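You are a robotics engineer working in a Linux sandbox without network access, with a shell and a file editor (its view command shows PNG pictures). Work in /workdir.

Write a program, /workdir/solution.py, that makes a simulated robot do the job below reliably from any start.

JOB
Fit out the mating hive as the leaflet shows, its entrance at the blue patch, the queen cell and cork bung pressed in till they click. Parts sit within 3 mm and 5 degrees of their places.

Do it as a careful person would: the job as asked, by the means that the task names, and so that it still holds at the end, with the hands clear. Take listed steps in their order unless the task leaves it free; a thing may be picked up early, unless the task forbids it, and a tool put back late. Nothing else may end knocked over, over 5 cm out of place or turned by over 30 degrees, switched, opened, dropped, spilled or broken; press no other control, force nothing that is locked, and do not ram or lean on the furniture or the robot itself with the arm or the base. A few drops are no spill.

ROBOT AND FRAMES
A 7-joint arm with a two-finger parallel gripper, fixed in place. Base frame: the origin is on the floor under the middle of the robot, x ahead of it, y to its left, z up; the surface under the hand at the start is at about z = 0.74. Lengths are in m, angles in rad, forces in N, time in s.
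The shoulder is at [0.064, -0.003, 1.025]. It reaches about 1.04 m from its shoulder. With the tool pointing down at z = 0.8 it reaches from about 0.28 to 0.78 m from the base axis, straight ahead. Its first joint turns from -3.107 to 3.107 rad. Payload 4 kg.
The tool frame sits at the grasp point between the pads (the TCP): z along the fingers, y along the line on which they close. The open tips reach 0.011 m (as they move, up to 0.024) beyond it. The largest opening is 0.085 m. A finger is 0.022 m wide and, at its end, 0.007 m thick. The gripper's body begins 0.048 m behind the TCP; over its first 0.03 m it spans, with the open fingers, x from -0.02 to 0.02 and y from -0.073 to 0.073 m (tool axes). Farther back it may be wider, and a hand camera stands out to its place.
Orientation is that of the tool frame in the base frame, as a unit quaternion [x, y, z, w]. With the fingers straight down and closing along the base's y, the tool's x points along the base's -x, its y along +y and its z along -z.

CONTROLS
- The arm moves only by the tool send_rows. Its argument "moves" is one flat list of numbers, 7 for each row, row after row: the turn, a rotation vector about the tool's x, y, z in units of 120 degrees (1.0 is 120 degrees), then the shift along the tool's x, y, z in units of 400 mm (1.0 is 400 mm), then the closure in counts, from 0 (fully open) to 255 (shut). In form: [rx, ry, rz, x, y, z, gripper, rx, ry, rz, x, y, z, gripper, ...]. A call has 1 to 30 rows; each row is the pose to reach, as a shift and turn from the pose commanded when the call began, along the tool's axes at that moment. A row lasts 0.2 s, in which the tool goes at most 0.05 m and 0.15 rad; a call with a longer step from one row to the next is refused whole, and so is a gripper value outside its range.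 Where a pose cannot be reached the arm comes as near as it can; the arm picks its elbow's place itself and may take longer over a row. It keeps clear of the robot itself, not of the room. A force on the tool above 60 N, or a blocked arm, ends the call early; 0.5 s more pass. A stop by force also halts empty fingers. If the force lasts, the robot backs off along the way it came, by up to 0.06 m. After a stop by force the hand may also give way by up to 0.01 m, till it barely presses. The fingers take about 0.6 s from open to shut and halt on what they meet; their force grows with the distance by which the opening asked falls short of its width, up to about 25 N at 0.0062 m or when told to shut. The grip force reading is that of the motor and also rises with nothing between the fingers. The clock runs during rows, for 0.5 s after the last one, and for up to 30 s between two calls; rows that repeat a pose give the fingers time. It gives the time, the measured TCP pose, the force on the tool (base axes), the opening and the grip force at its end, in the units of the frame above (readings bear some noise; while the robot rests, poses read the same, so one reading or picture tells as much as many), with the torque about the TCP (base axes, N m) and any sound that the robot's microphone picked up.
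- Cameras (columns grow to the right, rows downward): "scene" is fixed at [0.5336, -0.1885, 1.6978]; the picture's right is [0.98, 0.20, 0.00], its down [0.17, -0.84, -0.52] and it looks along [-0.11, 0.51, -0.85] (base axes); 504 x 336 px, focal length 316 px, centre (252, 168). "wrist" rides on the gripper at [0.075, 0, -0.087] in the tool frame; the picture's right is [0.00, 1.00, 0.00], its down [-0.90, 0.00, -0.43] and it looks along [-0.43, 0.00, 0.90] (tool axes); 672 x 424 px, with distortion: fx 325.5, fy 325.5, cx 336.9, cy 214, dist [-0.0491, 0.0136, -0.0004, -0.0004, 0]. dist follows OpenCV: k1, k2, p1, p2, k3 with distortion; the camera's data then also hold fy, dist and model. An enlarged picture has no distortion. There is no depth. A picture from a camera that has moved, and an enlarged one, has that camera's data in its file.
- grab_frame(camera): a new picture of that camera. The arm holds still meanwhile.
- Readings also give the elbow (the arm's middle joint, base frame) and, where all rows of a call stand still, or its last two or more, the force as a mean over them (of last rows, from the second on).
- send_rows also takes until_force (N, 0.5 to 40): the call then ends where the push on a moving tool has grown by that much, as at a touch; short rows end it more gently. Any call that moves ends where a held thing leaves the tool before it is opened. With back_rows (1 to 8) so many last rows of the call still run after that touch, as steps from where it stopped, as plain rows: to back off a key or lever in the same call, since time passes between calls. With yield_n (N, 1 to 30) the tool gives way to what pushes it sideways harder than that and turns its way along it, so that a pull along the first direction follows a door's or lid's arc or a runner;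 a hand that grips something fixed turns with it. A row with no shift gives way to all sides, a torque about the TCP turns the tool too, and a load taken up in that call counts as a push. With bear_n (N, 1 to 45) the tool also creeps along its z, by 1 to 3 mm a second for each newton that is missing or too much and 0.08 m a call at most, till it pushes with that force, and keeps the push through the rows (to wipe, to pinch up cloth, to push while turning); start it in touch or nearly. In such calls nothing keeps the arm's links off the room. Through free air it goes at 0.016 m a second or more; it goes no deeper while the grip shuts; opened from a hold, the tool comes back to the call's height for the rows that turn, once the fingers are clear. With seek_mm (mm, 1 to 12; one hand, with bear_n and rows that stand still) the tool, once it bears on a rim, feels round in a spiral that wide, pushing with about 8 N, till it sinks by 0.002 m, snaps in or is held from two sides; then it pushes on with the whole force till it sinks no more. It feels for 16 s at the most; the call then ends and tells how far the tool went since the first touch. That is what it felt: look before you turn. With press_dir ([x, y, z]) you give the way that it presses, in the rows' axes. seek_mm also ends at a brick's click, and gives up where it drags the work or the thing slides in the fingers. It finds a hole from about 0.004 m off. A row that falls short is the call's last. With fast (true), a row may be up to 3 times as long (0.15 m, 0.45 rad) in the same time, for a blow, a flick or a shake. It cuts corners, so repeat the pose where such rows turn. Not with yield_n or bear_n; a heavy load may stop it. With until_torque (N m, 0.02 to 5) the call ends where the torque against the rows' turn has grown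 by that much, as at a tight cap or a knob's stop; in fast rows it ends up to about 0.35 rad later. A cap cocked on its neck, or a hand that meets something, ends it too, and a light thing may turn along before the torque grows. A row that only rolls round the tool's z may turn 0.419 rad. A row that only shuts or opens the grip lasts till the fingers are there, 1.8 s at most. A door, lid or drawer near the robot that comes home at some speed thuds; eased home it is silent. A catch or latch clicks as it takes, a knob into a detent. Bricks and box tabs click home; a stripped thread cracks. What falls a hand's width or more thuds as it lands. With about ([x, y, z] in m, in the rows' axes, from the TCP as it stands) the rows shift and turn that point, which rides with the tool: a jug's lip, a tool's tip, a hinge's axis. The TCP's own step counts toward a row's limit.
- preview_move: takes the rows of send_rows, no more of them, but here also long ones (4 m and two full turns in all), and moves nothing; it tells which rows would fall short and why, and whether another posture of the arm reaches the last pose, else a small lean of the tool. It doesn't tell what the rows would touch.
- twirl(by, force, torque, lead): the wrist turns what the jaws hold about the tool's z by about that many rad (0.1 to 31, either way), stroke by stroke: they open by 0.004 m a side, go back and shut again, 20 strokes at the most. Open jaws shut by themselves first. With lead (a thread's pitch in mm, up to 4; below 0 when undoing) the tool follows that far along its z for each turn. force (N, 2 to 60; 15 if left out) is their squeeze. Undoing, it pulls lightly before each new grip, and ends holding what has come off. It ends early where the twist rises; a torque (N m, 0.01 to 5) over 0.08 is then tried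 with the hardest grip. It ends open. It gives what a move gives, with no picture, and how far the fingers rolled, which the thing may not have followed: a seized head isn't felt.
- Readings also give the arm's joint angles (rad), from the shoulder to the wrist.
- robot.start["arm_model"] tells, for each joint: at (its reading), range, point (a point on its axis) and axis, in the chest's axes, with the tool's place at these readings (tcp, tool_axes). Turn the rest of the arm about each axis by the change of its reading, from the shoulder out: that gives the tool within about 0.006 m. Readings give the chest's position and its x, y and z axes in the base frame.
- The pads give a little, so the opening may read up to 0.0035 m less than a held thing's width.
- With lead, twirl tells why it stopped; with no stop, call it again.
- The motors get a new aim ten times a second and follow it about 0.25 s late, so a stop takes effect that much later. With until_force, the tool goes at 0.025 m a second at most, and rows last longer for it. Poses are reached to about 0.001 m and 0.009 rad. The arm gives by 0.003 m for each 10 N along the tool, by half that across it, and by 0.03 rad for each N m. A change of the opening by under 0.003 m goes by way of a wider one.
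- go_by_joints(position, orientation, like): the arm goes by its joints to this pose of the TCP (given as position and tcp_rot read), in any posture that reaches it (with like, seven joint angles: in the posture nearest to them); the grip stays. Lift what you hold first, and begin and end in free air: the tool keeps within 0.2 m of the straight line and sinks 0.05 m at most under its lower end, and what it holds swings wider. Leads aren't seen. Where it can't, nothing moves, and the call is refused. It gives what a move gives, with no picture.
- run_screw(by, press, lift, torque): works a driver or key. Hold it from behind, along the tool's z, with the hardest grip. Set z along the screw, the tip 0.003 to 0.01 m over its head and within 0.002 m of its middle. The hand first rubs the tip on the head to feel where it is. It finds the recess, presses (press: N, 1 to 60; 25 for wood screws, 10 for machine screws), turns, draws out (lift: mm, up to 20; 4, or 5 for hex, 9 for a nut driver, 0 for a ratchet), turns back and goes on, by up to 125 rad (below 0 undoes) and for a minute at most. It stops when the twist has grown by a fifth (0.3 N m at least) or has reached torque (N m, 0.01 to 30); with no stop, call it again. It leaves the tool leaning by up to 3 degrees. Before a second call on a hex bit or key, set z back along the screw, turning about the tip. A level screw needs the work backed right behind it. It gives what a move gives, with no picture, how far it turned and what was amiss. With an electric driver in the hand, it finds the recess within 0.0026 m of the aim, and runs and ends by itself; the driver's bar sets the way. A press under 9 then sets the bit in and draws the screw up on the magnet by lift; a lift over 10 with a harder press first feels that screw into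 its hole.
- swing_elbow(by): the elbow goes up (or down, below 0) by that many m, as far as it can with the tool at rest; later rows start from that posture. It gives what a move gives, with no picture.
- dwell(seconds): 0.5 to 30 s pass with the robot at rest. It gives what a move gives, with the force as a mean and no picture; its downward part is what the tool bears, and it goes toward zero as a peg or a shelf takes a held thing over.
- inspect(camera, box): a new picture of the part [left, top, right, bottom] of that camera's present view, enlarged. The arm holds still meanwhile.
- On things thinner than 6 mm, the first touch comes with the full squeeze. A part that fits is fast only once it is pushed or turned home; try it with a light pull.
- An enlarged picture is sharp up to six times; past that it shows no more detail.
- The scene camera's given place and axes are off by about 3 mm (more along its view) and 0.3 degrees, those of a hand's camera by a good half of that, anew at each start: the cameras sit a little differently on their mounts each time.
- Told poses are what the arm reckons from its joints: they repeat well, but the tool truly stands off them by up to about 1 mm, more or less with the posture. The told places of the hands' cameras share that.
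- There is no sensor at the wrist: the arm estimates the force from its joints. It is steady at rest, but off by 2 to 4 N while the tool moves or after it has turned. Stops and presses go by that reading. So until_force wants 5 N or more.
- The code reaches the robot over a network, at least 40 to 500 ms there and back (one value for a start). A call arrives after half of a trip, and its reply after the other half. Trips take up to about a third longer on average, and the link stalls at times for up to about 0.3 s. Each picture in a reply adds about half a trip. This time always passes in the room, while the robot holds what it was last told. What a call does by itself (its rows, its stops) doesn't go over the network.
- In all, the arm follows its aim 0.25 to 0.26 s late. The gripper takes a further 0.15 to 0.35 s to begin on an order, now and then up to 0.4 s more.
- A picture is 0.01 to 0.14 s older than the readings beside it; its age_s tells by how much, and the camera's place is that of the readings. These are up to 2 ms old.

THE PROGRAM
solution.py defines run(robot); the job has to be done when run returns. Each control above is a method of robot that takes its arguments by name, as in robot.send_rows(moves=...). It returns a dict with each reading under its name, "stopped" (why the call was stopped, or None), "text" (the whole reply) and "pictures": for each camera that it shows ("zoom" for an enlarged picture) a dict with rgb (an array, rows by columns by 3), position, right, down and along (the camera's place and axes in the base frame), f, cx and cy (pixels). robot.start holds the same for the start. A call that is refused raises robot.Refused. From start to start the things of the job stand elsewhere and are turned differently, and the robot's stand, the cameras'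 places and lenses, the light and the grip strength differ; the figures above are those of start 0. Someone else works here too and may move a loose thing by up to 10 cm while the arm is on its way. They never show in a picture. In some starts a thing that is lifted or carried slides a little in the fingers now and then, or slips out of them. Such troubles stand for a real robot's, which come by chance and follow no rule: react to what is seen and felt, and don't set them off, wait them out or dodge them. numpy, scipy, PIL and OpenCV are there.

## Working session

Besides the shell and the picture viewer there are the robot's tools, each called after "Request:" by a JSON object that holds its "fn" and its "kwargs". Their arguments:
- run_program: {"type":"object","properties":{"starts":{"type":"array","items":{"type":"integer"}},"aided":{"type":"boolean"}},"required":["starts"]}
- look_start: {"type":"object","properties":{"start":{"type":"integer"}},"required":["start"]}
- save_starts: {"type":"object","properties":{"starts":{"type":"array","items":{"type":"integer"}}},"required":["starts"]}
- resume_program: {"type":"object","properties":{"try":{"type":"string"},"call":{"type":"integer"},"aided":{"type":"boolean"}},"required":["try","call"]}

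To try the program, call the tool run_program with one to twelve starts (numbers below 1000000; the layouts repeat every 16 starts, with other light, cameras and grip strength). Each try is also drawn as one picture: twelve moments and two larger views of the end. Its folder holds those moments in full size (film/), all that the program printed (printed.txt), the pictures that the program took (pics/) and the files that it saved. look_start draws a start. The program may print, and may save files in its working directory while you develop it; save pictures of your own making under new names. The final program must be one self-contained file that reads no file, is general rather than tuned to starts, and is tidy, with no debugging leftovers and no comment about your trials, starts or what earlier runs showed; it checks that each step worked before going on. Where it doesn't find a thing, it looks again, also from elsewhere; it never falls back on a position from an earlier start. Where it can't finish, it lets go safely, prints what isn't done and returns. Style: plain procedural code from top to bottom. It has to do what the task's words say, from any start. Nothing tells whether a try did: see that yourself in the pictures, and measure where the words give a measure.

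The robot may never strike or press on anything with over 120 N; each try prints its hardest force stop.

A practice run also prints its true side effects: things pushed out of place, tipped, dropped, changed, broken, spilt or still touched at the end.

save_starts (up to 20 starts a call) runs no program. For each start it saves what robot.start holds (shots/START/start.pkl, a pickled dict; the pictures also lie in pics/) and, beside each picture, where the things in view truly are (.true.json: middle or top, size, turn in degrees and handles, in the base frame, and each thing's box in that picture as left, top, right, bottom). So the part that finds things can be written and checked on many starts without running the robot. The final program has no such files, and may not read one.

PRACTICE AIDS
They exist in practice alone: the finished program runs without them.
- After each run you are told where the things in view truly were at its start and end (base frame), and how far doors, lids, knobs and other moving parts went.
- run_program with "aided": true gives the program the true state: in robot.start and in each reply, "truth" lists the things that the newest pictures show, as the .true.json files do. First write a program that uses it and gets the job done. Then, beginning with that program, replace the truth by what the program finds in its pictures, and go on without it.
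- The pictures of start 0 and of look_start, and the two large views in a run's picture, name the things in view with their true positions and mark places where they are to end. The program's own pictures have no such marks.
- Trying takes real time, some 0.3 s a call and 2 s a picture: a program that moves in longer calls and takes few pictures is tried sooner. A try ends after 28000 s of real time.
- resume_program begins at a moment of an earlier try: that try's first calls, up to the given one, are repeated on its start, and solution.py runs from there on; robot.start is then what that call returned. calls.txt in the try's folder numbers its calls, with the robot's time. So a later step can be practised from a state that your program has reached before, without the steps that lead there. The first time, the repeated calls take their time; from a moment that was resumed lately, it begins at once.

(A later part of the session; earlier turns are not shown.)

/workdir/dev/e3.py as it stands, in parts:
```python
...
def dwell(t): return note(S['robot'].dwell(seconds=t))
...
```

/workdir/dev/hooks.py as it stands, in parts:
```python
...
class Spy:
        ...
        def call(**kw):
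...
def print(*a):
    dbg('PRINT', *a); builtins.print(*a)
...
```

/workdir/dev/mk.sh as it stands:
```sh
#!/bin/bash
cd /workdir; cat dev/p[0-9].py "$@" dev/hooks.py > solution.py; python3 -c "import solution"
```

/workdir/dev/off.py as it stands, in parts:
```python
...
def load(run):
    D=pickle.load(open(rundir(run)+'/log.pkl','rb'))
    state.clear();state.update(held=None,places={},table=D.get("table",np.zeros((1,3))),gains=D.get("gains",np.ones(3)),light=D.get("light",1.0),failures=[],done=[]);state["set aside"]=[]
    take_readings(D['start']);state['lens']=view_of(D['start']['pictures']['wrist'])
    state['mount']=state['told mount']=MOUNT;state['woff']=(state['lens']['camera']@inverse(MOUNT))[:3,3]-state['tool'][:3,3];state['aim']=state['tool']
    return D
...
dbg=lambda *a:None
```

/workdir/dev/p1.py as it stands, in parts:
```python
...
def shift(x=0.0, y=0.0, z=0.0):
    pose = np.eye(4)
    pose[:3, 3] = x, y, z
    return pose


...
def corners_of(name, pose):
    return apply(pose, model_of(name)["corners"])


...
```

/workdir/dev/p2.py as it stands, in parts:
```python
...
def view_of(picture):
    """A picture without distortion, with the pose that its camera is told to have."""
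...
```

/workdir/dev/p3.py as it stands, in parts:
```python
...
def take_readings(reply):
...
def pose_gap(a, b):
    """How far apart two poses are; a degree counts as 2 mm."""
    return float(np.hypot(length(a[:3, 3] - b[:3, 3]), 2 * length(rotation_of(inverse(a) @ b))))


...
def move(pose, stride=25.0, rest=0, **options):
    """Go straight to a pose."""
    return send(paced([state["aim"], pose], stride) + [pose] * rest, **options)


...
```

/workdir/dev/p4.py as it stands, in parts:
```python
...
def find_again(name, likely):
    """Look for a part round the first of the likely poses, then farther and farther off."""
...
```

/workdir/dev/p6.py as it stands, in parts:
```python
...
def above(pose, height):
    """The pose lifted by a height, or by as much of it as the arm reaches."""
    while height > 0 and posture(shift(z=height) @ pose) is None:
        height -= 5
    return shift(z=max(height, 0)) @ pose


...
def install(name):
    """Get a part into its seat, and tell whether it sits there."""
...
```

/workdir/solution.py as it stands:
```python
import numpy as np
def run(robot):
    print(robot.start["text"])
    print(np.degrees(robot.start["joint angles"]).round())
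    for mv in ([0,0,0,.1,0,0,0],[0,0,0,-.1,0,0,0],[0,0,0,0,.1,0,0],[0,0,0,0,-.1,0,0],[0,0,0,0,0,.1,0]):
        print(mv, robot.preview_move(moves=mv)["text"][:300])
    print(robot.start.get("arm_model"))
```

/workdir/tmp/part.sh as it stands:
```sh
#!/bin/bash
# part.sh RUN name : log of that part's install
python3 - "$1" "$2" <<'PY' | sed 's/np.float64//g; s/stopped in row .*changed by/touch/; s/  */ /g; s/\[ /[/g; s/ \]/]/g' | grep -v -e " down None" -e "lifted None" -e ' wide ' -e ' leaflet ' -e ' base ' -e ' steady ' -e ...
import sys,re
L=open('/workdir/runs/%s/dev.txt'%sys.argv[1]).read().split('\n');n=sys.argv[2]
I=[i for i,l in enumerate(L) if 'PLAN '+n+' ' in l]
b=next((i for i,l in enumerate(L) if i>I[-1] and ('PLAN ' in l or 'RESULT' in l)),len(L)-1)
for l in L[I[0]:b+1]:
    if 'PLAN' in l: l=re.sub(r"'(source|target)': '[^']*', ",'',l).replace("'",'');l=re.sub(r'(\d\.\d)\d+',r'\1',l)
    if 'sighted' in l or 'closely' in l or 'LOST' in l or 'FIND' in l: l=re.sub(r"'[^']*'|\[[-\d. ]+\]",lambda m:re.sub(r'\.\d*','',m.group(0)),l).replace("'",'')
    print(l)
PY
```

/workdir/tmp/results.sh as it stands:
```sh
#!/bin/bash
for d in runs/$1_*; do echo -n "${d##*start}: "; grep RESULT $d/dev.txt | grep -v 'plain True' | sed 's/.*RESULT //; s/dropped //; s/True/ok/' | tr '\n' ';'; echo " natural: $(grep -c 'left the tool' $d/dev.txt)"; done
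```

```bash
cd /workdir; export OMP_NUM_THREADS=1 OPENBLAS_NUM_THREADS=1; cat > tmp/res.py <<'E'
"""res.py RUN:call[:count] ...: dev/st.py with run(robot) that restores the state logged at that call and installs count more parts"""
exec(open('/workdir/dev/off.py').read())
ALL=[]
for a in sys.argv[1:]:
    a=a.split(':');D=load(a[0]);n=int(a[1]);e=[e for e in D['log'] if e['n']<=n][-1]
    first=[x for x in D['log'] if 'grille' in x['places']][0]['places']
    table=ConvexHull(np.concatenate([corners_of(t,p)[:,:2] for t,p in first.items() if t!='robot'])).equations
    ALL.append(dict(count=int(a[2]) if len(a)>2 else 1,tool=e['tool'].tolist(),gains=np.array(D.get("gains",np.ones(3))).tolist(),light=float(D.get("light") or 1.0),places={k:v.tolist() for k,v in e['places'].items()},mount=e['mount'].tolist(),done=e['done'],table=table.tolist(),held=e['held'] and (e['held'][0],e['held'][1].tolist())))
    print(a,e['n'],e['by'],e['done'][-1:],[n for n in SEATS if n not in e['places']])
open('dev/st.py','w').write('''
def run(robot):
    state.clear()
    take_readings(robot.dwell(seconds=0.5))
    S = min(%r, key=lambda S: pose_gap(np.array(S['tool']), state['tool']))
    state.update({"robot": robot, "held": S['held'] and (S['held'][0], np.array(S['held'][1])), "mount": np.array(S['mount']), "lag": np.zeros(3), "done": S['done'], "set aside": [], "failures": [], "clicked": False,
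                  "places": {k: np.array(v) for k, v in S['places'].items()}, "table": np.array(S['table']), "gains": np.array(S["gains"]), "light": S["light"]})
    state.update(aim=state["tool"], closure=255 if S['held'] else 255 * max(0.0, 1 - state["opening"] / 85), lens=view_of(robot.grab_frame(camera="wrist")["pictures"]["wrist"]))
    for name in [n for n in SEATS if n not in state['done']][:S['count']]:
        if name not in state['places']:
            cam = state['tool'] @ state['mount']; p = cam[:3, 3] + cam[:3, 2] * (770 - cam[2, 3]) / cam[2, 2]
            find_again(name, [shift(*p)])
        ok = install(name); dbg('RESULT', name, ok)
        if not ok: break
        state['done'].append(name)
    move(above(state["aim"], 80))
'''%ALL)
E
python3 tmp/res.py 029_start157:461:2 029_start159:510:2 029_start156:526:2 && dev/mk.sh dev/st.py
```

```text
['029_start157', '461', '2'] 461 side_by_side ['frame 1'] ['frame 2']
['029_start159', '510', '2'] 510 side_by_side ['frame 3'] ['frame 4']
['029_start156', '526', '2'] 526 side_by_side ['frame 1'] ['frame 2']
```

Request:
{"fn": "resume_program", "kwargs": {"try": "029_start157", "call": 461, "aided": true}}

```text
start 157: the program ran to its end; ended at 1334 s after 266 calls; force stops 0; side effects: none; picture: runs/036_start157/film.png
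truly, at the start (base frame, m): hive body middle [0.293, 0.667, 0.79], turned -61.0 degrees; floor grille middle [0.277, 0.323, 0.748], turned -46.0 degrees; feeder tub middle [0.478, 0.183, 0.786], turned -49.0 degrees; comb frame middle [0.651, 0.276, 0.788], turned -45.0 degrees; fondant block middle [0.416, 0.229, 0.78], turned 145.0 degrees; comb frame middle [0.679, 0.247, 0.788], turned -45.0 degrees; comb frame middle [0.707, 0.219, 0.788], turned -45.0 degrees; comb frame middle [0.735, 0.191, 0.788], turned -45.0 degrees; entrance gate middle [0.339, 0.262, 0.771], turned -45.0 degrees; comb frame middle [0.764, 0.162, 0.788], turned -45.0 degrees; crown board middle [0.616, 0.052, 0.753], turned -42.0 degrees; hive roof middle [0.152, 0.52, 0.769], turned -45.0 degrees; queen excluder middle [0.797, 0.129, 0.796], turned -45.0 degrees; queen cell middle [0.329, 0.392, 0.762], turned 45.0 degrees; cork bung middle [0.391, 0.3, 0.75], turned -128.0 degrees
truly, at the end (base frame, m): hive body middle [0.509, 0.411, 0.82], turned -45.0 degrees; floor grille middle [0.488, 0.438, 0.772], turned -45.0 degrees; feeder tub middle [0.578, 0.349, 0.816], turned -45.0 degrees; comb frame middle [0.443, 0.485, 0.828], turned -45.0 degrees; fondant block middle [0.579, 0.349, 0.814], turned 136.0 degrees; comb frame middle [0.467, 0.462, 0.828], turned 135.0 degrees; comb frame middle [0.49, 0.438, 0.828], turned -45.0 degrees; comb frame middle [0.735, 0.191, 0.788], turned -45.0 degrees; entrance gate middle [0.438, 0.389, 0.796], turned -45.0 degrees; comb frame middle [0.764, 0.162, 0.788], turned -45.0 degrees; crown board middle [0.616, 0.052, 0.753], turned -42.0 degrees; hive roof middle [0.152, 0.52, 0.769], turned -45.0 degrees; queen excluder middle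 [0.554, 0.374, 0.818], turned -45.0 degrees; queen cell middle [0.329, 0.392, 0.762], turned 45.0 degrees; cork bung middle [0.391, 0.3, 0.75], turned -128.0 degrees; leaflet middle [0.762, 0.56, 0.873], turned -55.0 degrees
```

Request:
{"fn": "resume_program", "kwargs": {"try": "029_start159", "call": 510, "aided": true}}

```text
start 159: the program ran to its end; ended at 1522 s after 425 calls; force stops 0; side effects: none; picture: runs/037_start159/film.png
truly, at the start (base frame, m): hive body middle [0.171, 0.718, 0.79], turned -59.0 degrees; floor grille middle [0.174, 0.375, 0.748], turned -45.0 degrees; feeder tub middle [0.426, 0.127, 0.786], turned 133.0 degrees; comb frame middle [0.545, 0.311, 0.788], turned -45.0 degrees; fondant block middle [0.358, 0.248, 0.78], turned -87.0 degrees; comb frame middle [0.573, 0.283, 0.788], turned -45.0 degrees; comb frame middle [0.601, 0.254, 0.788], turned -45.0 degrees; comb frame middle [0.629, 0.226, 0.788], turned -45.0 degrees; entrance gate middle [0.233, 0.297, 0.771], turned -45.0 degrees; comb frame middle [0.658, 0.198, 0.788], turned -45.0 degrees; crown board middle [0.61, -0.018, 0.753], turned 141.0 degrees; hive roof middle [0.048, 0.547, 0.769], turned -45.0 degrees; queen excluder middle [0.691, 0.164, 0.796], turned -45.0 degrees; queen cell middle [0.206, 0.466, 0.752], turned -133.0 degrees; cork bung middle [0.298, 0.347, 0.75], turned 12.0 degrees
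truly, at the end (base frame, m): hive body middle [0.404, 0.445, 0.82], turned -45.0 degrees; feeder tub middle [0.473, 0.385, 0.816], turned 134.0 degrees; comb frame middle [0.337, 0.518, 0.828], turned -45.0 degrees; fondant block middle [0.471, 0.383, 0.814], turned -46.0 degrees; comb frame middle [0.36, 0.495, 0.828], turned -45.0 degrees; comb frame middle [0.384, 0.472, 0.828], turned -45.0 degrees; comb frame middle [0.407, 0.448, 0.828], turned -46.0 degrees; entrance gate middle [0.332, 0.423, 0.796], turned -45.0 degrees; comb frame middle [0.43, 0.424, 0.828], turned -45.0 degrees; crown board middle [0.61, -0.018, 0.753], turned 141.0 degrees; hive roof middle [0.048, 0.547, 0.769], turned -45.0 degrees; queen excluder middle [0.448, 0.407, 0.818], turned -45.0 degrees; queen cell middle [0.206, 0.466, 0.752], turned -133.0 degrees; cork bung middle [0.298, 0.347, 0.75], turned 12.0 degrees; leaflet middle [0.685, 0.545, 0.873], turned -65.0 degrees
```

Request:
{"fn": "resume_program", "kwargs": {"try": "029_start156", "call": 526, "aided": true}}

```text
start 156: the program ran to its end; ended at 1901 s after 562 calls; force stops 0; side effects: none; picture: runs/038_start156/film.png
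truly, at the start (base frame, m): hive body middle [0.214, 0.802, 0.79], turned -122.0 degrees; floor grille middle [0.129, 0.407, 0.748], turned -52.0 degrees; feeder tub middle [0.361, 0.251, 0.786], turned -58.0 degrees; comb frame middle [0.509, 0.346, 0.788], turned -45.0 degrees; fondant block middle [0.29, 0.32, 0.78], turned 160.0 degrees; comb frame middle [0.537, 0.318, 0.788], turned -45.0 degrees; comb frame middle [0.566, 0.29, 0.788], turned -45.0 degrees; comb frame middle [0.594, 0.262, 0.788], turned -45.0 degrees; entrance gate middle [0.198, 0.332, 0.771], turned -45.0 degrees; comb frame middle [0.622, 0.233, 0.788], turned -45.0 degrees; crown board middle [0.515, 0.112, 0.753], turned -40.0 degrees; hive roof middle [0.028, 0.627, 0.769], turned -49.0 degrees; queen excluder middle [0.656, 0.2, 0.796], turned -45.0 degrees; queen cell middle [0.187, 0.463, 0.762], turned 45.0 degrees; cork bung middle [0.269, 0.398, 0.75], turned 52.0 degrees
truly, at the end (base frame, m): hive body middle [0.367, 0.481, 0.82], turned -45.0 degrees; floor grille middle [0.347, 0.51, 0.772], turned -45.0 degrees; feeder tub middle [0.436, 0.42, 0.816], turned -45.0 degrees; comb frame middle [0.301, 0.554, 0.828], turned -45.0 degrees; fondant block middle [0.436, 0.42, 0.814], turned 136.0 degrees; comb frame middle [0.324, 0.531, 0.828], turned -45.0 degrees; comb frame middle [0.347, 0.508, 0.828], turned -46.0 degrees; comb frame middle [0.594, 0.262, 0.788], turned -45.0 degrees; entrance gate middle [0.295, 0.459, 0.796], turned -45.0 degrees; comb frame middle [0.622, 0.233, 0.788], turned -45.0 degrees; crown board middle [0.515, 0.112, 0.753], turned -40.0 degrees; hive roof middle [0.028, 0.627, 0.769], turned -49.0 degrees; queen excluder middle [0.412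, 0.446, 0.818], turned -45.0 degrees; queen cell middle [0.187, 0.463, 0.762], turned 45.0 degrees; cork bung middle [0.269, 0.398, 0.75], turned 52.0 degrees; leaflet middle [0.55, 0.641, 0.873], turned -34.0 degrees
```

```bash
cd /workdir; W=170 tmp/part.sh 036_start157 "frame 2"; echo; W=170 tmp/part.sh 037_start159 "frame 4"; echo;  W=170 tmp/part.sh 038_start156 "frame 2"
```

```text
[48 903s p13] PLAN frame 2 {pose: [-0. -56.9 -3.3] [-46.7 46.7 80.9], width: (12.0), cost: (200.4), name: frame 2, opening: (21.0), room: (2.6), height: 6}
[57 945s p15] seen frame 2 [-1.6 2.2 -0.5] [-0.51 0.75 -0.11] 0.46 joints [-12. 64. -9. 100. -96. 60. 111.]
[61 952s p15] shut 14.1 39.3 [1. -0.6 -0.1] [-0.06 -0.05 -0.07] [0.1 1.8 1.1]
[67 968s p16] in hand frame 2 [0.6 -1.4 4.6] [-0.55 0.25 -0.51] 0.53 33
[69 974s p16] set down [1.8 0.8 -0.1] [0.03 -0.27 0.31] [-0.9 0.7 2.9]
[73 981s p16] FIND AGAIN frame 2 [440 233 794] [84 100 -43]
[89 1002s p21] sighted frame 2 [446 202 770] [((0.78), [426 238 750] [82 -62 81]), ((0.57), [448 161 754] [-59 -80 -55]), ((0.41), [425 233 781] [73 96 -42])]
[118 1056s p30] closely frame 2 9 [((0.67), [426 238 747] [56 75 -57]), ((0.42), [448 161 751] [-59 -79 -55]), ((0.36), [446 171 750] [-83 62 79])]
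[118 1056s p30] PLAN frame 2 {pose: [18.8 -68.5 75.] [-75.7 -58.1 58.1], width: 10, cost: (184.2), name: frame 2, opening: 24, room: (4.7), height: 0}
[126 1090s p32] seen frame 2 [-0.4 -0.6 -0.3] [0.04 0.21 -0.] 0.74 joints [14. 52. -15. 78. 11. 67. 166.]
[130 1097s p32] shut 10.1 39.1 [-0.5 -0.1 0.1] [-0.22 0.03 0.07] [0.3 0. 0.6]
[137 1114s p33] in hand frame 2 [-1.9 0. -0.] [-0.06 0.55 0.32] 0.65 5
[139 1119s p33] set down [0. 0. 0.1] [0.3 -0.01 -0.04] [-0.2 1.2 1.5]
[143 1125s p33] FIND AGAIN frame 2 [264 355 740] [0 0 -19]
[159 1148s p38] sighted frame 2 [265 355 770] [((0.93), [266 354 740] [0 0 -20]), ((0.58), [271 367 745] [-0 -2 159]), ((0.32), [269 353 819] [-176 31 6])]
[188 1199s p47] closely frame 2 9 [((0.69), [267 354 740] [-0 -0 -20]), ((0.47), [262 341 740] [0 -0 -20]), ((0.44), [258 330 740] [-0 -0 -20])]
[188 1199s p47] PLAN frame 2 {pose: [-0. 0. 97.4] [127.2 127.2 0.], width: 18, cost: (12.6), name: frame 2, opening: 32, room: 6.0, height: 0, seated: True}
[196 1222s p49] seen frame 2 [-0.1 0.4 0.1] [0.01 -0.02 -0.02] 0.79 joints [60. 28. 0. 109. 1. 43. 10.]
[200 1229s p49] shut 18.1 38.8 [-0.1 -0.1 0.4] [0.22 -0.07 -0.27] [-0.7 0.4 -1.]
[205 1239s p50] in hand frame 2 [-0.1 0.7 0.5] [0.26 0.08 -0.12] 0.8 5
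[212 1251s p50] inserted True 0 [0.4 -0.1 -0.9] [0.06 0.1 -0.23] [-1.6 -0.5 0.] False
[214 1252s p51] in hand frame 2 [-0.1 0.2 0.2] [-0.11 0.04 0.01] 0.92 5
[225 1268s p53] SEATED frame 2 [0.2 -0.1 0.1] [-0.18 -0.32 0.32] [0.59] (0.9699248120300752, (1.0))
[225 1268s p53] RESULT frame 2 True

[96 959s p27] PLAN frame 4 {pose: [0. -0.5 -13.] [-0. -0. -90.], width: (12.0), cost: (97.7), name: frame 4, opening: (26.0), room: (5.8), height: 0}
[104 996s p29] seen frame 4 [1.1 -1.7 1.1] [-0.42 0.49 -0.25] 0.49 joints [15. 69. 17. 50. -50. 99. 50.]
[108 1001s p29] shut 14.1 40.5 [0. 0.4 -0.2] [-0.01 0.03 0.4] [-0.5 -1.1 0.3]
[113 1013s p30] in hand frame 4 [-0.6 -0.3 0.4] [-0.59 -0.28 -0.11] 0.49 33
[115 1018s p30] set down [-0.4 1.6 -0.3] [0.34 -0.17 0.28] [-0.4 -0.6 5.4]
[119 1023s p30] FIND AGAIN frame 4 [461 110 791] [-120 70 63]
[135 1040s p35] sighted frame 4 [445 139 770] [((0.73), [467 98 749] [-90 52 90]), ((0.49), [428 167 752] [47 82 -46]), ((0.42), [467 101 771] [-108 65 78])]
[164 1088s p44] closely frame 4 9 [((0.5), [468 98 749] [-90 52 90]), ((0.37), [428 167 751] [47 82 -46]), ((0.35), [467 99 744] [-75 44 99])]
[164 1088s p44] PLAN frame 4 {pose: [-16.7 -62.5 75.] [-69.2 69.2 -69.2], width: 10, cost: (163.9), name: frame 4, opening: 24, room: 6.0, height: 0}
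[173 1124s p46] seen frame 4 [0.3 -0.1 0.9] [-0.12 -0.26 0.49] 0.43 joints [32. 40. 12. 101. -13. 40. 17.]
[174 1126s p46] FIND AGAIN frame 4 [468 98 749] [-90 52 90]
[190 1142s p51] sighted frame 4 [448 133 770] [((0.75), [467 98 752] [-47 -83 -46]), ((0.55), [427 168 755] [95 -55 86]), ((0.42), [467 102 773] [-109 65 77])]
[219 1191s p60] closely frame 4 9 [((0.49), [467 99 749] [-90 52 90]), ((0.37), [428 168 751] [48 82 -46]), ((0.34), [467 99 745] [-39 -66 -50])]
[219 1191s p60] PLAN frame 4 {pose: [16.7 -62.5 75.] [-69.2 -69.2 69.2], width: 10, cost: (164.1), name: frame 4, opening: 24, room: 6.0, height: 0}
[228 1223s p62] seen frame 4 [-1.4 0.9 0.1] [0.09 0.51 -0.08] 0.66 joints [33. 30. 15. 125. -17. 27. 24.]
[232 1228s p62] shut 9.9 40.8 [-0.4 0.2 0.1] [-0.27 0.25 0.31] [-0.3 1. 0.7]
[236 1236s p63] in hand frame 4 [-0.5 0.5 0.4] [0.36 -0.07 0.72] 0.58 33
[238 1242s p63] set down [-0.6 0.4 -0.1] [0.05 0.44 -0.22] [0.6 1.4 -0.2]
[242 1247s p63] FIND AGAIN frame 4 [335 230 739] [0 -0 -60]
[259 1266s p68] sighted frame 4 [336 231 770] [((0.78), [337 228 740] [-0 -0 -60]), ((0.54), [332 239 741] [8 -6 118]), ((0.39), [327 252 744] [19 -14 118])]
[286 1308s p76] closely frame 4 8 [((0.66), [336 230 740] [0 0 -60]), ((0.41), [315 217 739] [0 0 -60]), ((0.4), [353 239 739] [0 -0 119])]
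[286 1308s p76] PLAN frame 4 {pose: [-0. 0. 97.4] [127.2 127.2 0.], width: 18, cost: (12.8), name: frame 4, opening: 32, room: 6.0, height: 0, seated: True}
[294 1331s p78] seen frame 4 [-0.1 0.6 0.5] [-0.12 -0.06 0.05] 0.75 joints [23. 25. -22. 118. 13. 40. -24.]
[298 1336s p78] shut 18.0 40.9 [0.5 -0.3 -0.3] [-0.26 -0.01 0.47] [-0.7 0.5 -0.5]
[304 1346s p79] in hand frame 4 [0. 0.7 0.7] [0.62 -0.07 0.12] 0.76 5
[311 1356s p79] inserted True 0 [0.2 -0.1 -1.8] [-0.34 0.34 0.45] [0.5 -0.1 0.2] False
[313 1357s p80] in hand frame 4 [-0. 0.5 0.3] [-0.11 -0. -0.01] 0.85 5
[324 1369s p82] SEATED frame 4 [0.8 -0.1 1.] [-0.45 -0.56 -0.37] [0.49] (0.94, (1.0))
[324 1369s p82] RESULT frame 4 True

[98 1031s p27] PLAN frame 2 {pose: [26. 62.8 75.] [-52.3 -90.7 90.7], width: (9.1), cost: (233.8), name: frame 2, opening: (18.1), room: (4.0), height: 0}
[106 1091s p29] seen frame 2 [1.2 -1.3 0.4] [0.02 0.22 0.2] 0.56 joints [52. 44. -17. 73. 19. 72. 160.]
[110 1097s p29] shut 10.0 23.5 [-0.4 -0.1 -1.1] [-0.34 0.12 0.07] [1.1 -1.9 1.5]
[116 1114s p30] in hand frame 2 [-3.3 1.4 -0.2] [0.29 0.21 -0.5] 0.54 33
[118 1121s p30] set down [-0.2 0.3 -0.4] [0.2 0.34 0.13] [-0.3 0.6 0.6]
[122 1126s p30] FIND AGAIN frame 2 [303 265 740] [-0 0 -120]
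[138 1146s p35] sighted frame 2 [303 265 770] [((0.99), [301 265 740] [0 0 -120]), ((0.66), [296 255 741] [-4 7 58]), ((0.46), [291 277 741] [4 -2 59])]
[168 1198s p44] closely frame 2 9 [((0.73), [302 265 740] [0 0 -120]), ((0.44), [311 260 740] [0 -0 59]), ((0.41), [289 271 740] [-0 -0 -120])]
[168 1198s p44] PLAN frame 2 {pose: [-0. 0. 97.4] [127.2 127.2 0.], width: 18, cost: (14.3), name: frame 2, opening: 32, room: 6.0, height: 0, seated: True}
[176 1218s p46] seen frame 2 [-0.2 0.2 0.1] [-0.11 -0.03 -0.07] 0.87 joints [39. 23. -10. 119. 6. 38. -85.]
[180 1224s p46] shut 18.0 22.4 [-0.7 0.1 -0.3] [-0.18 0.07 0.08] [0. -0.2 0.]
[185 1234s p47] in hand frame 2 [-0.1 1.2 0.2] [0.35 0.03 0.09] 0.86 5
[192 1245s p47] inserted True 0 [0.1 -0.4 -0.9] [0.03 0.14 0.32] [-0.4 -1.7 0.7] False
[194 1246s p48] in hand frame 2 [-0.1 -2. 1.5] [-1.21 0.03 -0.04] 0.88 5
[205 1260s p50] SEATED frame 2 [1. -0.1 0.9] [-0.47 -0.55 -0.13] [0.62] (0.9575, (1.0))
[205 1260s p50] RESULT frame 2 True
```

```bash
cd /workdir; sed -i 's/^P_DROP = .*/P_DROP = dict(grille=.1, body=.1, gate=.35, excluder=.2, tub=.2, fondant=.2, frame=.35, crown=.1, cell=.15, bung=.15, roof=.1)/' dev/e12.py; dev/mk.sh dev/e12.py; mkdir -p bak/c039; cp dev/p?.py bak/c039/
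```

```text
(no output)
```

Request:
{"fn": "run_program", "kwargs": {"starts": [153,5078,5021,5024,5067,5046,5097,5070,5060,5008,5002,5009], "aided": true}}

```text
start 153: the program ran to its end; ended at 2349 s after 1267 calls; force stops 0; side effects: none; picture: runs/039_start153/film.png
truly, at the start (base frame, m): hive body middle [0.299, 0.761, 0.79], turned -60.0 degrees; floor grille middle [0.28, 0.339, 0.748], turned -45.0 degrees; feeder tub middle [0.482, 0.188, 0.786], turned -51.0 degrees; comb frame middle [0.651, 0.276, 0.788], turned -45.0 degrees; fondant block middle [0.419, 0.229, 0.78], turned -37.0 degrees; comb frame middle [0.679, 0.247, 0.788], turned -45.0 degrees; comb frame middle [0.707, 0.219, 0.788], turned -45.0 degrees; comb frame middle [0.735, 0.191, 0.788], turned -45.0 degrees; entrance gate middle [0.339, 0.262, 0.771], turned -45.0 degrees; comb frame middle [0.764, 0.162, 0.788], turned -45.0 degrees; crown board middle [0.616, 0.055, 0.753], turned -50.0 degrees; hive roof middle [0.096, 0.665, 0.769], turned -44.0 degrees; queen excluder middle [0.797, 0.129, 0.796], turned -45.0 degrees; queen cell middle [0.267, 0.534, 0.759], turned -103.0 degrees; cork bung middle [0.346, 0.518, 0.75], turned -115.0 degrees; leaflet middle [0.722, 0.491, 0.873], turned -49.0 degrees
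truly, at the end (base frame, m): hive body middle [0.509, 0.411, 0.82], turned -45.0 degrees; entrance gate middle [0.436, 0.388, 0.796], turned -45.0 degrees; hive roof middle [0.513, 0.414, 0.891], turned 135.0 degrees; leaflet middle [0.722, 0.491, 0.873], turned -49.0 degrees
The hive is fitted out.

start 5078: the program ran to its end; ended at 3566 s after 1884 calls; force stops 0; side effects: none; picture: runs/039_start5078/film.png
truly, at the start (base frame, m): hive body middle [0.218, 0.747, 0.79], turned -42.0 degrees; floor grille middle [0.156, 0.445, 0.748], turned 49.0 degrees; feeder tub middle [0.368, 0.283, 0.786], turned -45.0 degrees; comb frame middle [0.545, 0.382, 0.788], turned -45.0 degrees; fondant block middle [0.334, 0.345, 0.78], turned -53.0 degrees; comb frame middle [0.573, 0.353, 0.788], turned -45.0 degrees; comb frame middle [0.601, 0.325, 0.788], turned -45.0 degrees; comb frame middle [0.629, 0.297, 0.788], turned -45.0 degrees; entrance gate middle [0.233, 0.368, 0.771], turned -45.0 degrees; comb frame middle [0.658, 0.269, 0.788], turned -45.0 degrees; crown board middle [0.52, 0.165, 0.753], turned -51.0 degrees; hive roof middle [0.044, 0.652, 0.769], turned -47.0 degrees; queen excluder middle [0.691, 0.235, 0.796], turned -45.0 degrees; queen cell middle [0.223, 0.498, 0.762], turned 45.0 degrees; cork bung middle [0.317, 0.425, 0.75], turned -33.0 degrees
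truly, at the end (base frame, m): hive body middle [0.402, 0.516, 0.82], turned -45.0 degrees; entrance gate middle [0.14, 0.453, 0.743], turned 80.0 degrees; hive roof middle [0.405, 0.52, 0.891], turned -45.0 degrees; leaflet middle [0.555, 0.701, 0.873], turned -43.0 degrees
The hive is fitted out.

start 5021: the program ran to its end; ended at 1642 s after 939 calls; force stops 0; side effects: none; picture: runs/039_start5021/film.png
truly, at the start (base frame, m): hive body middle [0.293, 0.667, 0.79], turned -61.0 degrees; floor grille middle [0.277, 0.323, 0.748], turned -46.0 degrees; feeder tub middle [0.478, 0.183, 0.786], turned -49.0 degrees; comb frame middle [0.651, 0.276, 0.788], turned -45.0 degrees; fondant block middle [0.416, 0.229, 0.78], turned 145.0 degrees; comb frame middle [0.679, 0.247, 0.788], turned -45.0 degrees; comb frame middle [0.707, 0.219, 0.788], turned -45.0 degrees; comb frame middle [0.735, 0.191, 0.788], turned -45.0 degrees; entrance gate middle [0.339, 0.262, 0.771], turned -45.0 degrees; comb frame middle [0.764, 0.162, 0.788], turned -45.0 degrees; crown board middle [0.616, 0.052, 0.753], turned -42.0 degrees; hive roof middle [0.152, 0.52, 0.769], turned -45.0 degrees; queen excluder middle [0.797, 0.129, 0.796], turned -45.0 degrees; queen cell middle [0.329, 0.392, 0.762], turned 45.0 degrees; cork bung middle [0.391, 0.3, 0.75], turned -128.0 degrees
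truly, at the end (base frame, m): hive body middle [0.51, 0.409, 0.82], turned -45.0 degrees; entrance gate middle [0.438, 0.387, 0.796], turned -45.0 degrees; hive roof middle [0.513, 0.413, 0.891], turned 135.0 degrees; leaflet middle [0.762, 0.56, 0.873], turned -55.0 degrees
The hive is fitted out.

start 5024: the program ran to its end; ended at 1929 s after 1156 calls; force stops 0; side effects: none; picture: runs/039_start5024/film.png
truly, at the start (base frame, m): hive body middle [0.164, 0.793, 0.79], turned 131.0 degrees; floor grille middle [0.201, 0.41, 0.748], turned -50.0 degrees; feeder tub middle [0.41, 0.248, 0.786], turned -43.0 degrees; comb frame middle [0.58, 0.346, 0.788], turned -45.0 degrees; fondant block middle [0.341, 0.273, 0.78], turned -47.0 degrees; comb frame middle [0.608, 0.318, 0.788], turned -45.0 degrees; comb frame middle [0.636, 0.29, 0.788], turned -45.0 degrees; comb frame middle [0.665, 0.261, 0.788], turned -45.0 degrees; entrance gate middle [0.269, 0.332, 0.771], turned -45.0 degrees; comb frame middle [0.693, 0.233, 0.788], turned -45.0 degrees; crown board middle [0.551, 0.117, 0.753], turned -43.0 degrees; hive roof middle [0.051, 0.634, 0.769], turned -45.0 degrees; queen excluder middle [0.726, 0.2, 0.796], turned -45.0 degrees; queen cell middle [0.258, 0.463, 0.762], turned 45.0 degrees; cork bung middle [0.335, 0.386, 0.75], turned 36.0 degrees
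truly, at the end (base frame, m): hive body middle [0.438, 0.481, 0.82], turned -45.0 degrees; entrance gate middle [0.367, 0.459, 0.796], turned -45.0 degrees; hive roof middle [0.443, 0.484, 0.891], turned -45.0 degrees; leaflet middle [0.604, 0.614, 0.873], turned -38.0 degrees
The hive is fitted out.

start 5067: the program ran to its end; ended at 2078 s after 1208 calls; force stops 0; side effects: none; picture: runs/039_start5067/film.png
truly, at the start (base frame, m): hive body middle [0.193, 0.729, 0.79], turned -49.0 degrees; floor grille middle [0.15, 0.386, 0.748], turned -41.0 degrees; feeder tub middle [0.638, 0.379, 0.786], turned -137.0 degrees; comb frame middle [0.545, 0.311, 0.788], turned -45.0 degrees; fondant block middle [0.346, 0.224, 0.78], turned -46.0 degrees; comb frame middle [0.573, 0.283, 0.788], turned -45.0 degrees; comb frame middle [0.601, 0.254, 0.788], turned -45.0 degrees; comb frame middle [0.629, 0.226, 0.788], turned -45.0 degrees; entrance gate middle [0.233, 0.297, 0.771], turned -45.0 degrees; comb frame middle [0.658, 0.198, 0.788], turned -45.0 degrees; crown board middle [0.523, 0.083, 0.753], turned -41.0 degrees; hive roof middle [0.039, 0.602, 0.769], turned -53.0 degrees; queen excluder middle [0.691, 0.164, 0.796], turned -45.0 degrees; queen cell middle [0.223, 0.428, 0.762], turned 45.0 degrees; cork bung middle [0.316, 0.313, 0.75], turned 133.0 degrees
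truly, at the end (base frame, m): hive body middle [0.403, 0.445, 0.82], turned -45.0 degrees; entrance gate middle [0.331, 0.423, 0.796], turned -45.0 degrees; hive roof middle [0.406, 0.45, 0.891], turned -45.0 degrees; leaflet middle [0.615, 0.641, 0.873], turned -53.0 degrees
The hive is fitted out.

start 5046: the program ran to its end; ended at 1541 s after 890 calls; force stops 0; side effects: none; picture: runs/039_start5046/film.png
truly, at the start (base frame, m): hive body middle [0.218, 0.747, 0.79], turned -42.0 degrees; floor grille middle [0.156, 0.445, 0.748], turned 49.0 degrees; feeder tub middle [0.368, 0.283, 0.786], turned -45.0 degrees; comb frame middle [0.545, 0.382, 0.788], turned -45.0 degrees; fondant block middle [0.334, 0.345, 0.78], turned -53.0 degrees; comb frame middle [0.573, 0.353, 0.788], turned -45.0 degrees; comb frame middle [0.601, 0.325, 0.788], turned -45.0 degrees; comb frame middle [0.629, 0.297, 0.788], turned -45.0 degrees; entrance gate middle [0.233, 0.368, 0.771], turned -45.0 degrees; comb frame middle [0.658, 0.269, 0.788], turned -45.0 degrees; crown board middle [0.52, 0.165, 0.753], turned -51.0 degrees; hive roof middle [0.044, 0.652, 0.769], turned -47.0 degrees; queen excluder middle [0.691, 0.235, 0.796], turned -45.0 degrees; queen cell middle [0.223, 0.498, 0.762], turned 45.0 degrees; cork bung middle [0.317, 0.425, 0.75], turned -33.0 degrees
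truly, at the end (base frame, m): hive body middle [0.404, 0.515, 0.82], turned -45.0 degrees; entrance gate middle [0.332, 0.493, 0.796], turned -45.0 degrees; hive roof middle [0.407, 0.519, 0.891], turned -45.0 degrees; leaflet middle [0.555, 0.701, 0.873], turned -43.0 degrees
The hive is fitted out.

start 5097: the program ran to its end; ended at 1524 s after 921 calls; force stops 0; side effects: none; picture: runs/039_start5097/film.png
truly, at the start (base frame, m): hive body middle [0.299, 0.761, 0.79], turned -60.0 degrees; floor grille middle [0.28, 0.339, 0.748], turned -45.0 degrees; feeder tub middle [0.482, 0.188, 0.786], turned -51.0 degrees; comb frame middle [0.651, 0.276, 0.788], turned -45.0 degrees; fondant block middle [0.419, 0.229, 0.78], turned -37.0 degrees; comb frame middle [0.679, 0.247, 0.788], turned -45.0 degrees; comb frame middle [0.707, 0.219, 0.788], turned -45.0 degrees; comb frame middle [0.735, 0.191, 0.788], turned -45.0 degrees; entrance gate middle [0.339, 0.262, 0.771], turned -45.0 degrees; comb frame middle [0.764, 0.162, 0.788], turned -45.0 degrees; crown board middle [0.616, 0.055, 0.753], turned -50.0 degrees; hive roof middle [0.096, 0.665, 0.769], turned -44.0 degrees; queen excluder middle [0.797, 0.129, 0.796], turned -45.0 degrees; queen cell middle [0.267, 0.534, 0.759], turned -103.0 degrees; cork bung middle [0.346, 0.518, 0.75], turned -115.0 degrees; leaflet middle [0.722, 0.491, 0.873], turned -49.0 degrees
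truly, at the end (base frame, m): hive body middle [0.509, 0.411, 0.82], turned -45.0 degrees; entrance gate middle [0.437, 0.389, 0.796], turned -45.0 degrees; hive roof middle [0.512, 0.416, 0.891], turned 135.0 degrees; leaflet middle [0.722, 0.491, 0.873], turned -49.0 degrees
The hive is fitted out.

start 5070: the program ran to its end; ended at 1741 s after 905 calls; force stops 0; side effects: none; picture: runs/039_start5070/film.png
truly, at the start (base frame, m): hive body middle [0.593, 0.346, 0.79], turned -93.0 degrees; floor grille middle [0.343, 0.144, 0.748], turned -93.0 degrees; feeder tub middle [0.371, -0.128, 0.786], turned -83.0 degrees; comb frame middle [0.555, -0.165, 0.788], turned -90.0 degrees; fondant block middle [0.348, -0.016, 0.78], turned -87.0 degrees; comb frame middle [0.555, -0.205, 0.788], turned -90.0 degrees; comb frame middle [0.555, -0.245, 0.788], turned -90.0 degrees; comb frame middle [0.555, -0.285, 0.788], turned -90.0 degrees; entrance gate middle [0.325, 0.045, 0.771], turned -90.0 degrees; comb frame middle [0.555, -0.325, 0.788], turned -90.0 degrees; crown board middle [0.384, -0.358, 0.753], turned -89.0 degrees; hive roof middle [0.39, 0.36, 0.769], turned -93.0 degrees; queen excluder middle [0.555, -0.372, 0.796], turned -90.0 degrees; queen cell middle [0.41, 0.145, 0.762], turned 0.0 degrees; cork bung middle [0.42, 0.082, 0.75], turned 19.0 degrees
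truly, at the end (base frame, m): hive body middle [0.551, 0.031, 0.82], turned -90.0 degrees; entrance gate middle [0.484, 0.066, 0.796], turned 90.0 degrees; hive roof middle [0.556, 0.032, 0.891], turned -90.0 degrees; leaflet middle [0.837, -0.043, 0.873], turned -77.0 degrees
The hive is fitted out.

start 5060: the program ran to its end; ended at 1131 s after 637 calls; force stops 0; side effects: mh feeder on the floor; picture: runs/039_start5060/film.png
truly, at the start (base frame, m): hive body middle [0.331, 0.832, 0.79], turned -27.0 degrees; floor grille middle [0.232, 0.414, 0.748], turned -55.0 degrees; feeder tub middle [0.435, 0.191, 0.786], turned -49.0 degrees; comb frame middle [0.615, 0.311, 0.788], turned -45.0 degrees; fondant block middle [0.381, 0.243, 0.78], turned -47.0 degrees; comb frame middle [0.643, 0.283, 0.788], turned -45.0 degrees; comb frame middle [0.672, 0.255, 0.788], turned -45.0 degrees; comb frame middle [0.7, 0.226, 0.788], turned -45.0 degrees; entrance gate middle [0.304, 0.297, 0.771], turned -45.0 degrees; comb frame middle [0.728, 0.198, 0.788], turned -45.0 degrees; crown board middle [0.593, 0.066, 0.753], turned -45.0 degrees; hive roof middle [0.111, 0.606, 0.769], turned -48.0 degrees; queen excluder middle [0.762, 0.165, 0.796], turned -45.0 degrees; queen cell middle [0.33, 0.416, 0.759], turned -45.0 degrees; cork bung middle [0.374, 0.338, 0.75], turned -4.0 degrees; leaflet middle [0.669, 0.565, 0.873], turned -51.0 degrees
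truly, at the end (base frame, m): hive body middle [0.475, 0.445, 0.82], turned -45.0 degrees; floor grille middle [0.452, 0.475, 0.772], turned -45.0 degrees; comb frame middle [0.615, 0.311, 0.788], turned -45.0 degrees; fondant block middle [0.381, 0.243, 0.78], turned -47.0 degrees; comb frame middle [0.643, 0.283, 0.788], turned -45.0 degrees; comb frame middle [0.672, 0.255, 0.788], turned -45.0 degrees; comb frame middle [0.7, 0.226, 0.788], turned -45.0 degrees; entrance gate middle [0.403, 0.423, 0.796], turned -45.0 degrees; comb frame middle [0.728, 0.198, 0.788], turned -45.0 degrees; crown board middle [0.593, 0.066, 0.753], turned -45.0 degrees; hive roof middle [0.111, 0.606, 0.769], turned -48.0 degrees; queen excluder middle [0.519, 0.408, 0.818], turned -45.0 degrees; queen cell middle [0.33, 0.416, 0.759], turned -45.0 degrees; cork bung middle [0.374, 0.338, 0.75], turned -4.0 degrees
Not fitted: tub, fondant, frame 1, frame 2, frame 3, frame 4, frame 5, crown, cell, bung, roof

start 5008: the program ran to its end; ended at 822 s after 485 calls; force stops 0; side effects: none; picture: runs/039_start5008/film.png
truly, at the start (base frame, m): hive body middle [0.164, 0.793, 0.79], turned 131.0 degrees; floor grille middle [0.201, 0.41, 0.748], turned -50.0 degrees; feeder tub middle [0.41, 0.248, 0.786], turned -43.0 degrees; comb frame middle [0.58, 0.346, 0.788], turned -45.0 degrees; fondant block middle [0.341, 0.273, 0.78], turned -47.0 degrees; comb frame middle [0.608, 0.318, 0.788], turned -45.0 degrees; comb frame middle [0.636, 0.29, 0.788], turned -45.0 degrees; comb frame middle [0.665, 0.261, 0.788], turned -45.0 degrees; entrance gate middle [0.269, 0.332, 0.771], turned -45.0 degrees; comb frame middle [0.693, 0.233, 0.788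], turned -45.0 degrees; crown board middle [0.551, 0.117, 0.753], turned -43.0 degrees; hive roof middle [0.051, 0.634, 0.769], turned -45.0 degrees; queen excluder middle [0.726, 0.2, 0.796], turned -45.0 degrees; queen cell middle [0.258, 0.463, 0.762], turned 45.0 degrees; cork bung middle [0.335, 0.386, 0.75], turned 36.0 degrees
truly, at the end (base frame, m): hive body middle [0.439, 0.48, 0.82], turned -45.0 degrees; floor grille middle [0.417, 0.51, 0.772], turned -45.0 degrees; feeder tub middle [0.507, 0.419, 0.816], turned -45.0 degrees; comb frame middle [0.372, 0.554, 0.828], turned -45.0 degrees; fondant block middle [0.507, 0.42, 0.814], turned -45.0 degrees; comb frame middle [0.421, 0.496, 0.787], turned 45.0 degrees; comb frame middle [0.636, 0.29, 0.788], turned -45.0 degrees; comb frame middle [0.665, 0.261, 0.788], turned -45.0 degrees; entrance gate middle [0.368, 0.458, 0.796], turned -45.0 degrees; comb frame middle [0.693, 0.233, 0.788], turned -45.0 degrees; crown board middle [0.551, 0.117, 0.753], turned -43.0 degrees; hive roof middle [0.051, 0.634, 0.769], turned -45.0 degrees; queen excluder middle [0.483, 0.442, 0.818], turned -45.0 degrees; queen cell middle [0.258, 0.463, 0.762], turned 45.0 degrees; cork bung middle [0.335, 0.386, 0.75], turned 36.0 degrees; leaflet middle [0.604, 0.614, 0.873], turned -38.0 degrees
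Not fitted: frame 2, frame 3, frame 4, frame 5, crown, cell, bung, roof

start 5002: the program ran to its end; ended at 2132 s after 1147 calls; force stops 0; side effects: none; picture: runs/039_start5002/film.png
truly, at the start (base frame, m): hive body middle [0.596, 0.391, 0.79], turned 86.0 degrees; floor grille middle [0.343, 0.141, 0.748], turned -101.0 degrees; feeder tub middle [0.354, -0.195, 0.786], turned -117.0 degrees; comb frame middle [0.555, -0.215, 0.788], turned -90.0 degrees; fondant block middle [0.387, -0.072, 0.78], turned -136.0 degrees; comb frame middle [0.555, -0.255, 0.788], turned -90.0 degrees; comb frame middle [0.555, -0.295, 0.788], turned -90.0 degrees; comb frame middle [0.555, -0.335, 0.788], turned -90.0 degrees; entrance gate middle [0.325, -0.005, 0.771], turned -90.0 degrees; comb frame middle [0.555, -0.375, 0.788], turned -90.0 degrees; crown board middle [0.374, -0.446, 0.753], turned -97.0 degrees; hive roof middle [0.379, 0.372, 0.769], turned 89.0 degrees; queen excluder middle [0.555, -0.422, 0.796], turned -90.0 degrees; queen cell middle [0.45, 0.133, 0.759], turned -10.0 degrees; cork bung middle [0.405, 0.023, 0.75], turned 4.0 degrees
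truly, at the end (base frame, m): hive body middle [0.551, -0.019, 0.82], turned -90.0 degrees; entrance gate middle [0.485, 0.017, 0.796], turned -90.0 degrees; hive roof middle [0.557, -0.017, 0.891], turned -90.0 degrees; leaflet middle [0.843, 0.029, 0.873], turned -81.0 degrees
The hive is fitted out.

start 5009: the program ran to its end; ended at 2278 s after 1154 calls; force stops 0; side effects: none; picture: runs/039_start5009/film.png
truly, at the start (base frame, m): hive body middle [0.271, 0.647, 0.79], turned -44.0 degrees; floor grille middle [0.238, 0.383, 0.748], turned -49.0 degrees; feeder tub middle [0.47, 0.197, 0.786], turned -53.0 degrees; comb frame middle [0.615, 0.311, 0.788], turned -45.0 degrees; fondant block middle [0.395, 0.269, 0.78], turned -50.0 degrees; comb frame middle [0.644, 0.283, 0.788], turned -45.0 degrees; comb frame middle [0.672, 0.254, 0.788], turned -45.0 degrees; comb frame middle [0.7, 0.226, 0.788], turned -45.0 degrees; entrance gate middle [0.304, 0.297, 0.771], turned -45.0 degrees; comb frame middle [0.728, 0.198, 0.788], turned -45.0 degrees; crown board middle [0.632, 0.07, 0.753], turned -47.0 degrees; hive roof middle [0.113, 0.562, 0.769], turned -45.0 degrees; queen excluder middle [0.762, 0.164, 0.796], turned -45.0 degrees; queen cell middle [0.308, 0.355, 0.759], turned 67.0 degrees; cork bung middle [0.39, 0.349, 0.75], turned 159.0 degrees
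truly, at the end (base frame, m): hive body middle [0.473, 0.446, 0.82], turned -45.0 degrees; entrance gate middle [0.402, 0.424, 0.796], turned -45.0 degrees; hive roof middle [0.477, 0.45, 0.891], turned -45.0 degrees; leaflet middle [0.689, 0.563, 0.873], turned -52.0 degrees
The hive is fitted out.
```

```bash
cd /workdir; tmp/results.sh 039; export OMP_NUM_THREADS=1; T=2.2 python3 tmp/final.py runs/039_*
```

```text
153: tub ok;frame 3 ok;frame 5 ok; natural: 0
5002: frame 1 ok;frame 5 ok; natural: 0
5008: frame 2 False; natural: 3
5009: fondant ok;frame 1 ok;frame 4 ok;frame 5 ok; natural: 0
5021: tub ok;frame 4 ok; natural: 1
5024: excluder ok;frame 2 ok;bung ok; natural: 2
5046: grille ok;gate ok;frame 1 ok;frame 5 ok; natural: 0
5060: tub False; natural: 0
5067: frame 2 ok;cell ok; natural: 1
5070: frame 3 ok; natural: 1
5078: gate False;frame 1 ok;frame 4 ok;frame 5 ok;cell ok; natural: 0
5097: gate ok;tub ok;fondant ok;frame 2 ok;bung ok; natural: 0
/039_start153: floor est [-0.4 -0.2] fondant[-2.2  0.5  1. ]
/039_start5002: floor est [-1.8  0.5] gate[-2.   1.4  0. ] roof[-3.  2.  0.]
/039_start5008: floor est [ 2.1 -0.8] frame 2 ? frame 3 ? frame 4 ? frame 5 ? crown[ 336.9 -182.7 -124. ] y2 t0 cell[ -65.5 -145.2 -109. ] bung[ -97.1 -145.2 -130. ] roof[-382.2 -170.6 -122. ]
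/039_start5009: floor est [-1. -0.]
/039_start5021: floor est [ 0.1 -0.2]
/039_start5024: floor est [ 0.1 -0.8] bung[-1.6 -1.6  0. ]
/039_start5046: floor est [ 1.1 -0.4]
/039_start5060: floor est [0.8 0.5] tub[ 441.7  272.7 -791. ] y24 t90 fondant[ -13.7 -213.8  -33. ] y-2 t0 frame 1 ? frame 2 ? frame 3 ? frame 4 ? frame 5 ? crown[ 352.6 -189.  -124. ] cell[ -31.3 -127.5 -112. ] bung[ -85.5 -151.5 -130. ] roof[-370. -148. -122.] y-3 t0
/039_start5067: floor est [-0.8 -1. ] tub[0.9 3.1 0. ]
/039_start5070: floor est [-1.3  0.1] tub[-2.3  0.   0. ] fondant[-2.3  0.   1. ] frame 2[-2.  2.  0.] frame 3[-2.  1.  0.] roof[-2.  1.  0.]
/039_start5078: floor est [-0.6 -1.3] gate[-106.3 -164.3  -53. ] y-55 t90 fondant[-1.4 -1.6  1. ] frame 3[-2.3 -0.9  0. ]
/039_start5097: floor est [-1.5  0.5] excluder[-1.2  1.9  0. ] roof[-2.1  1.2  0. ]
```

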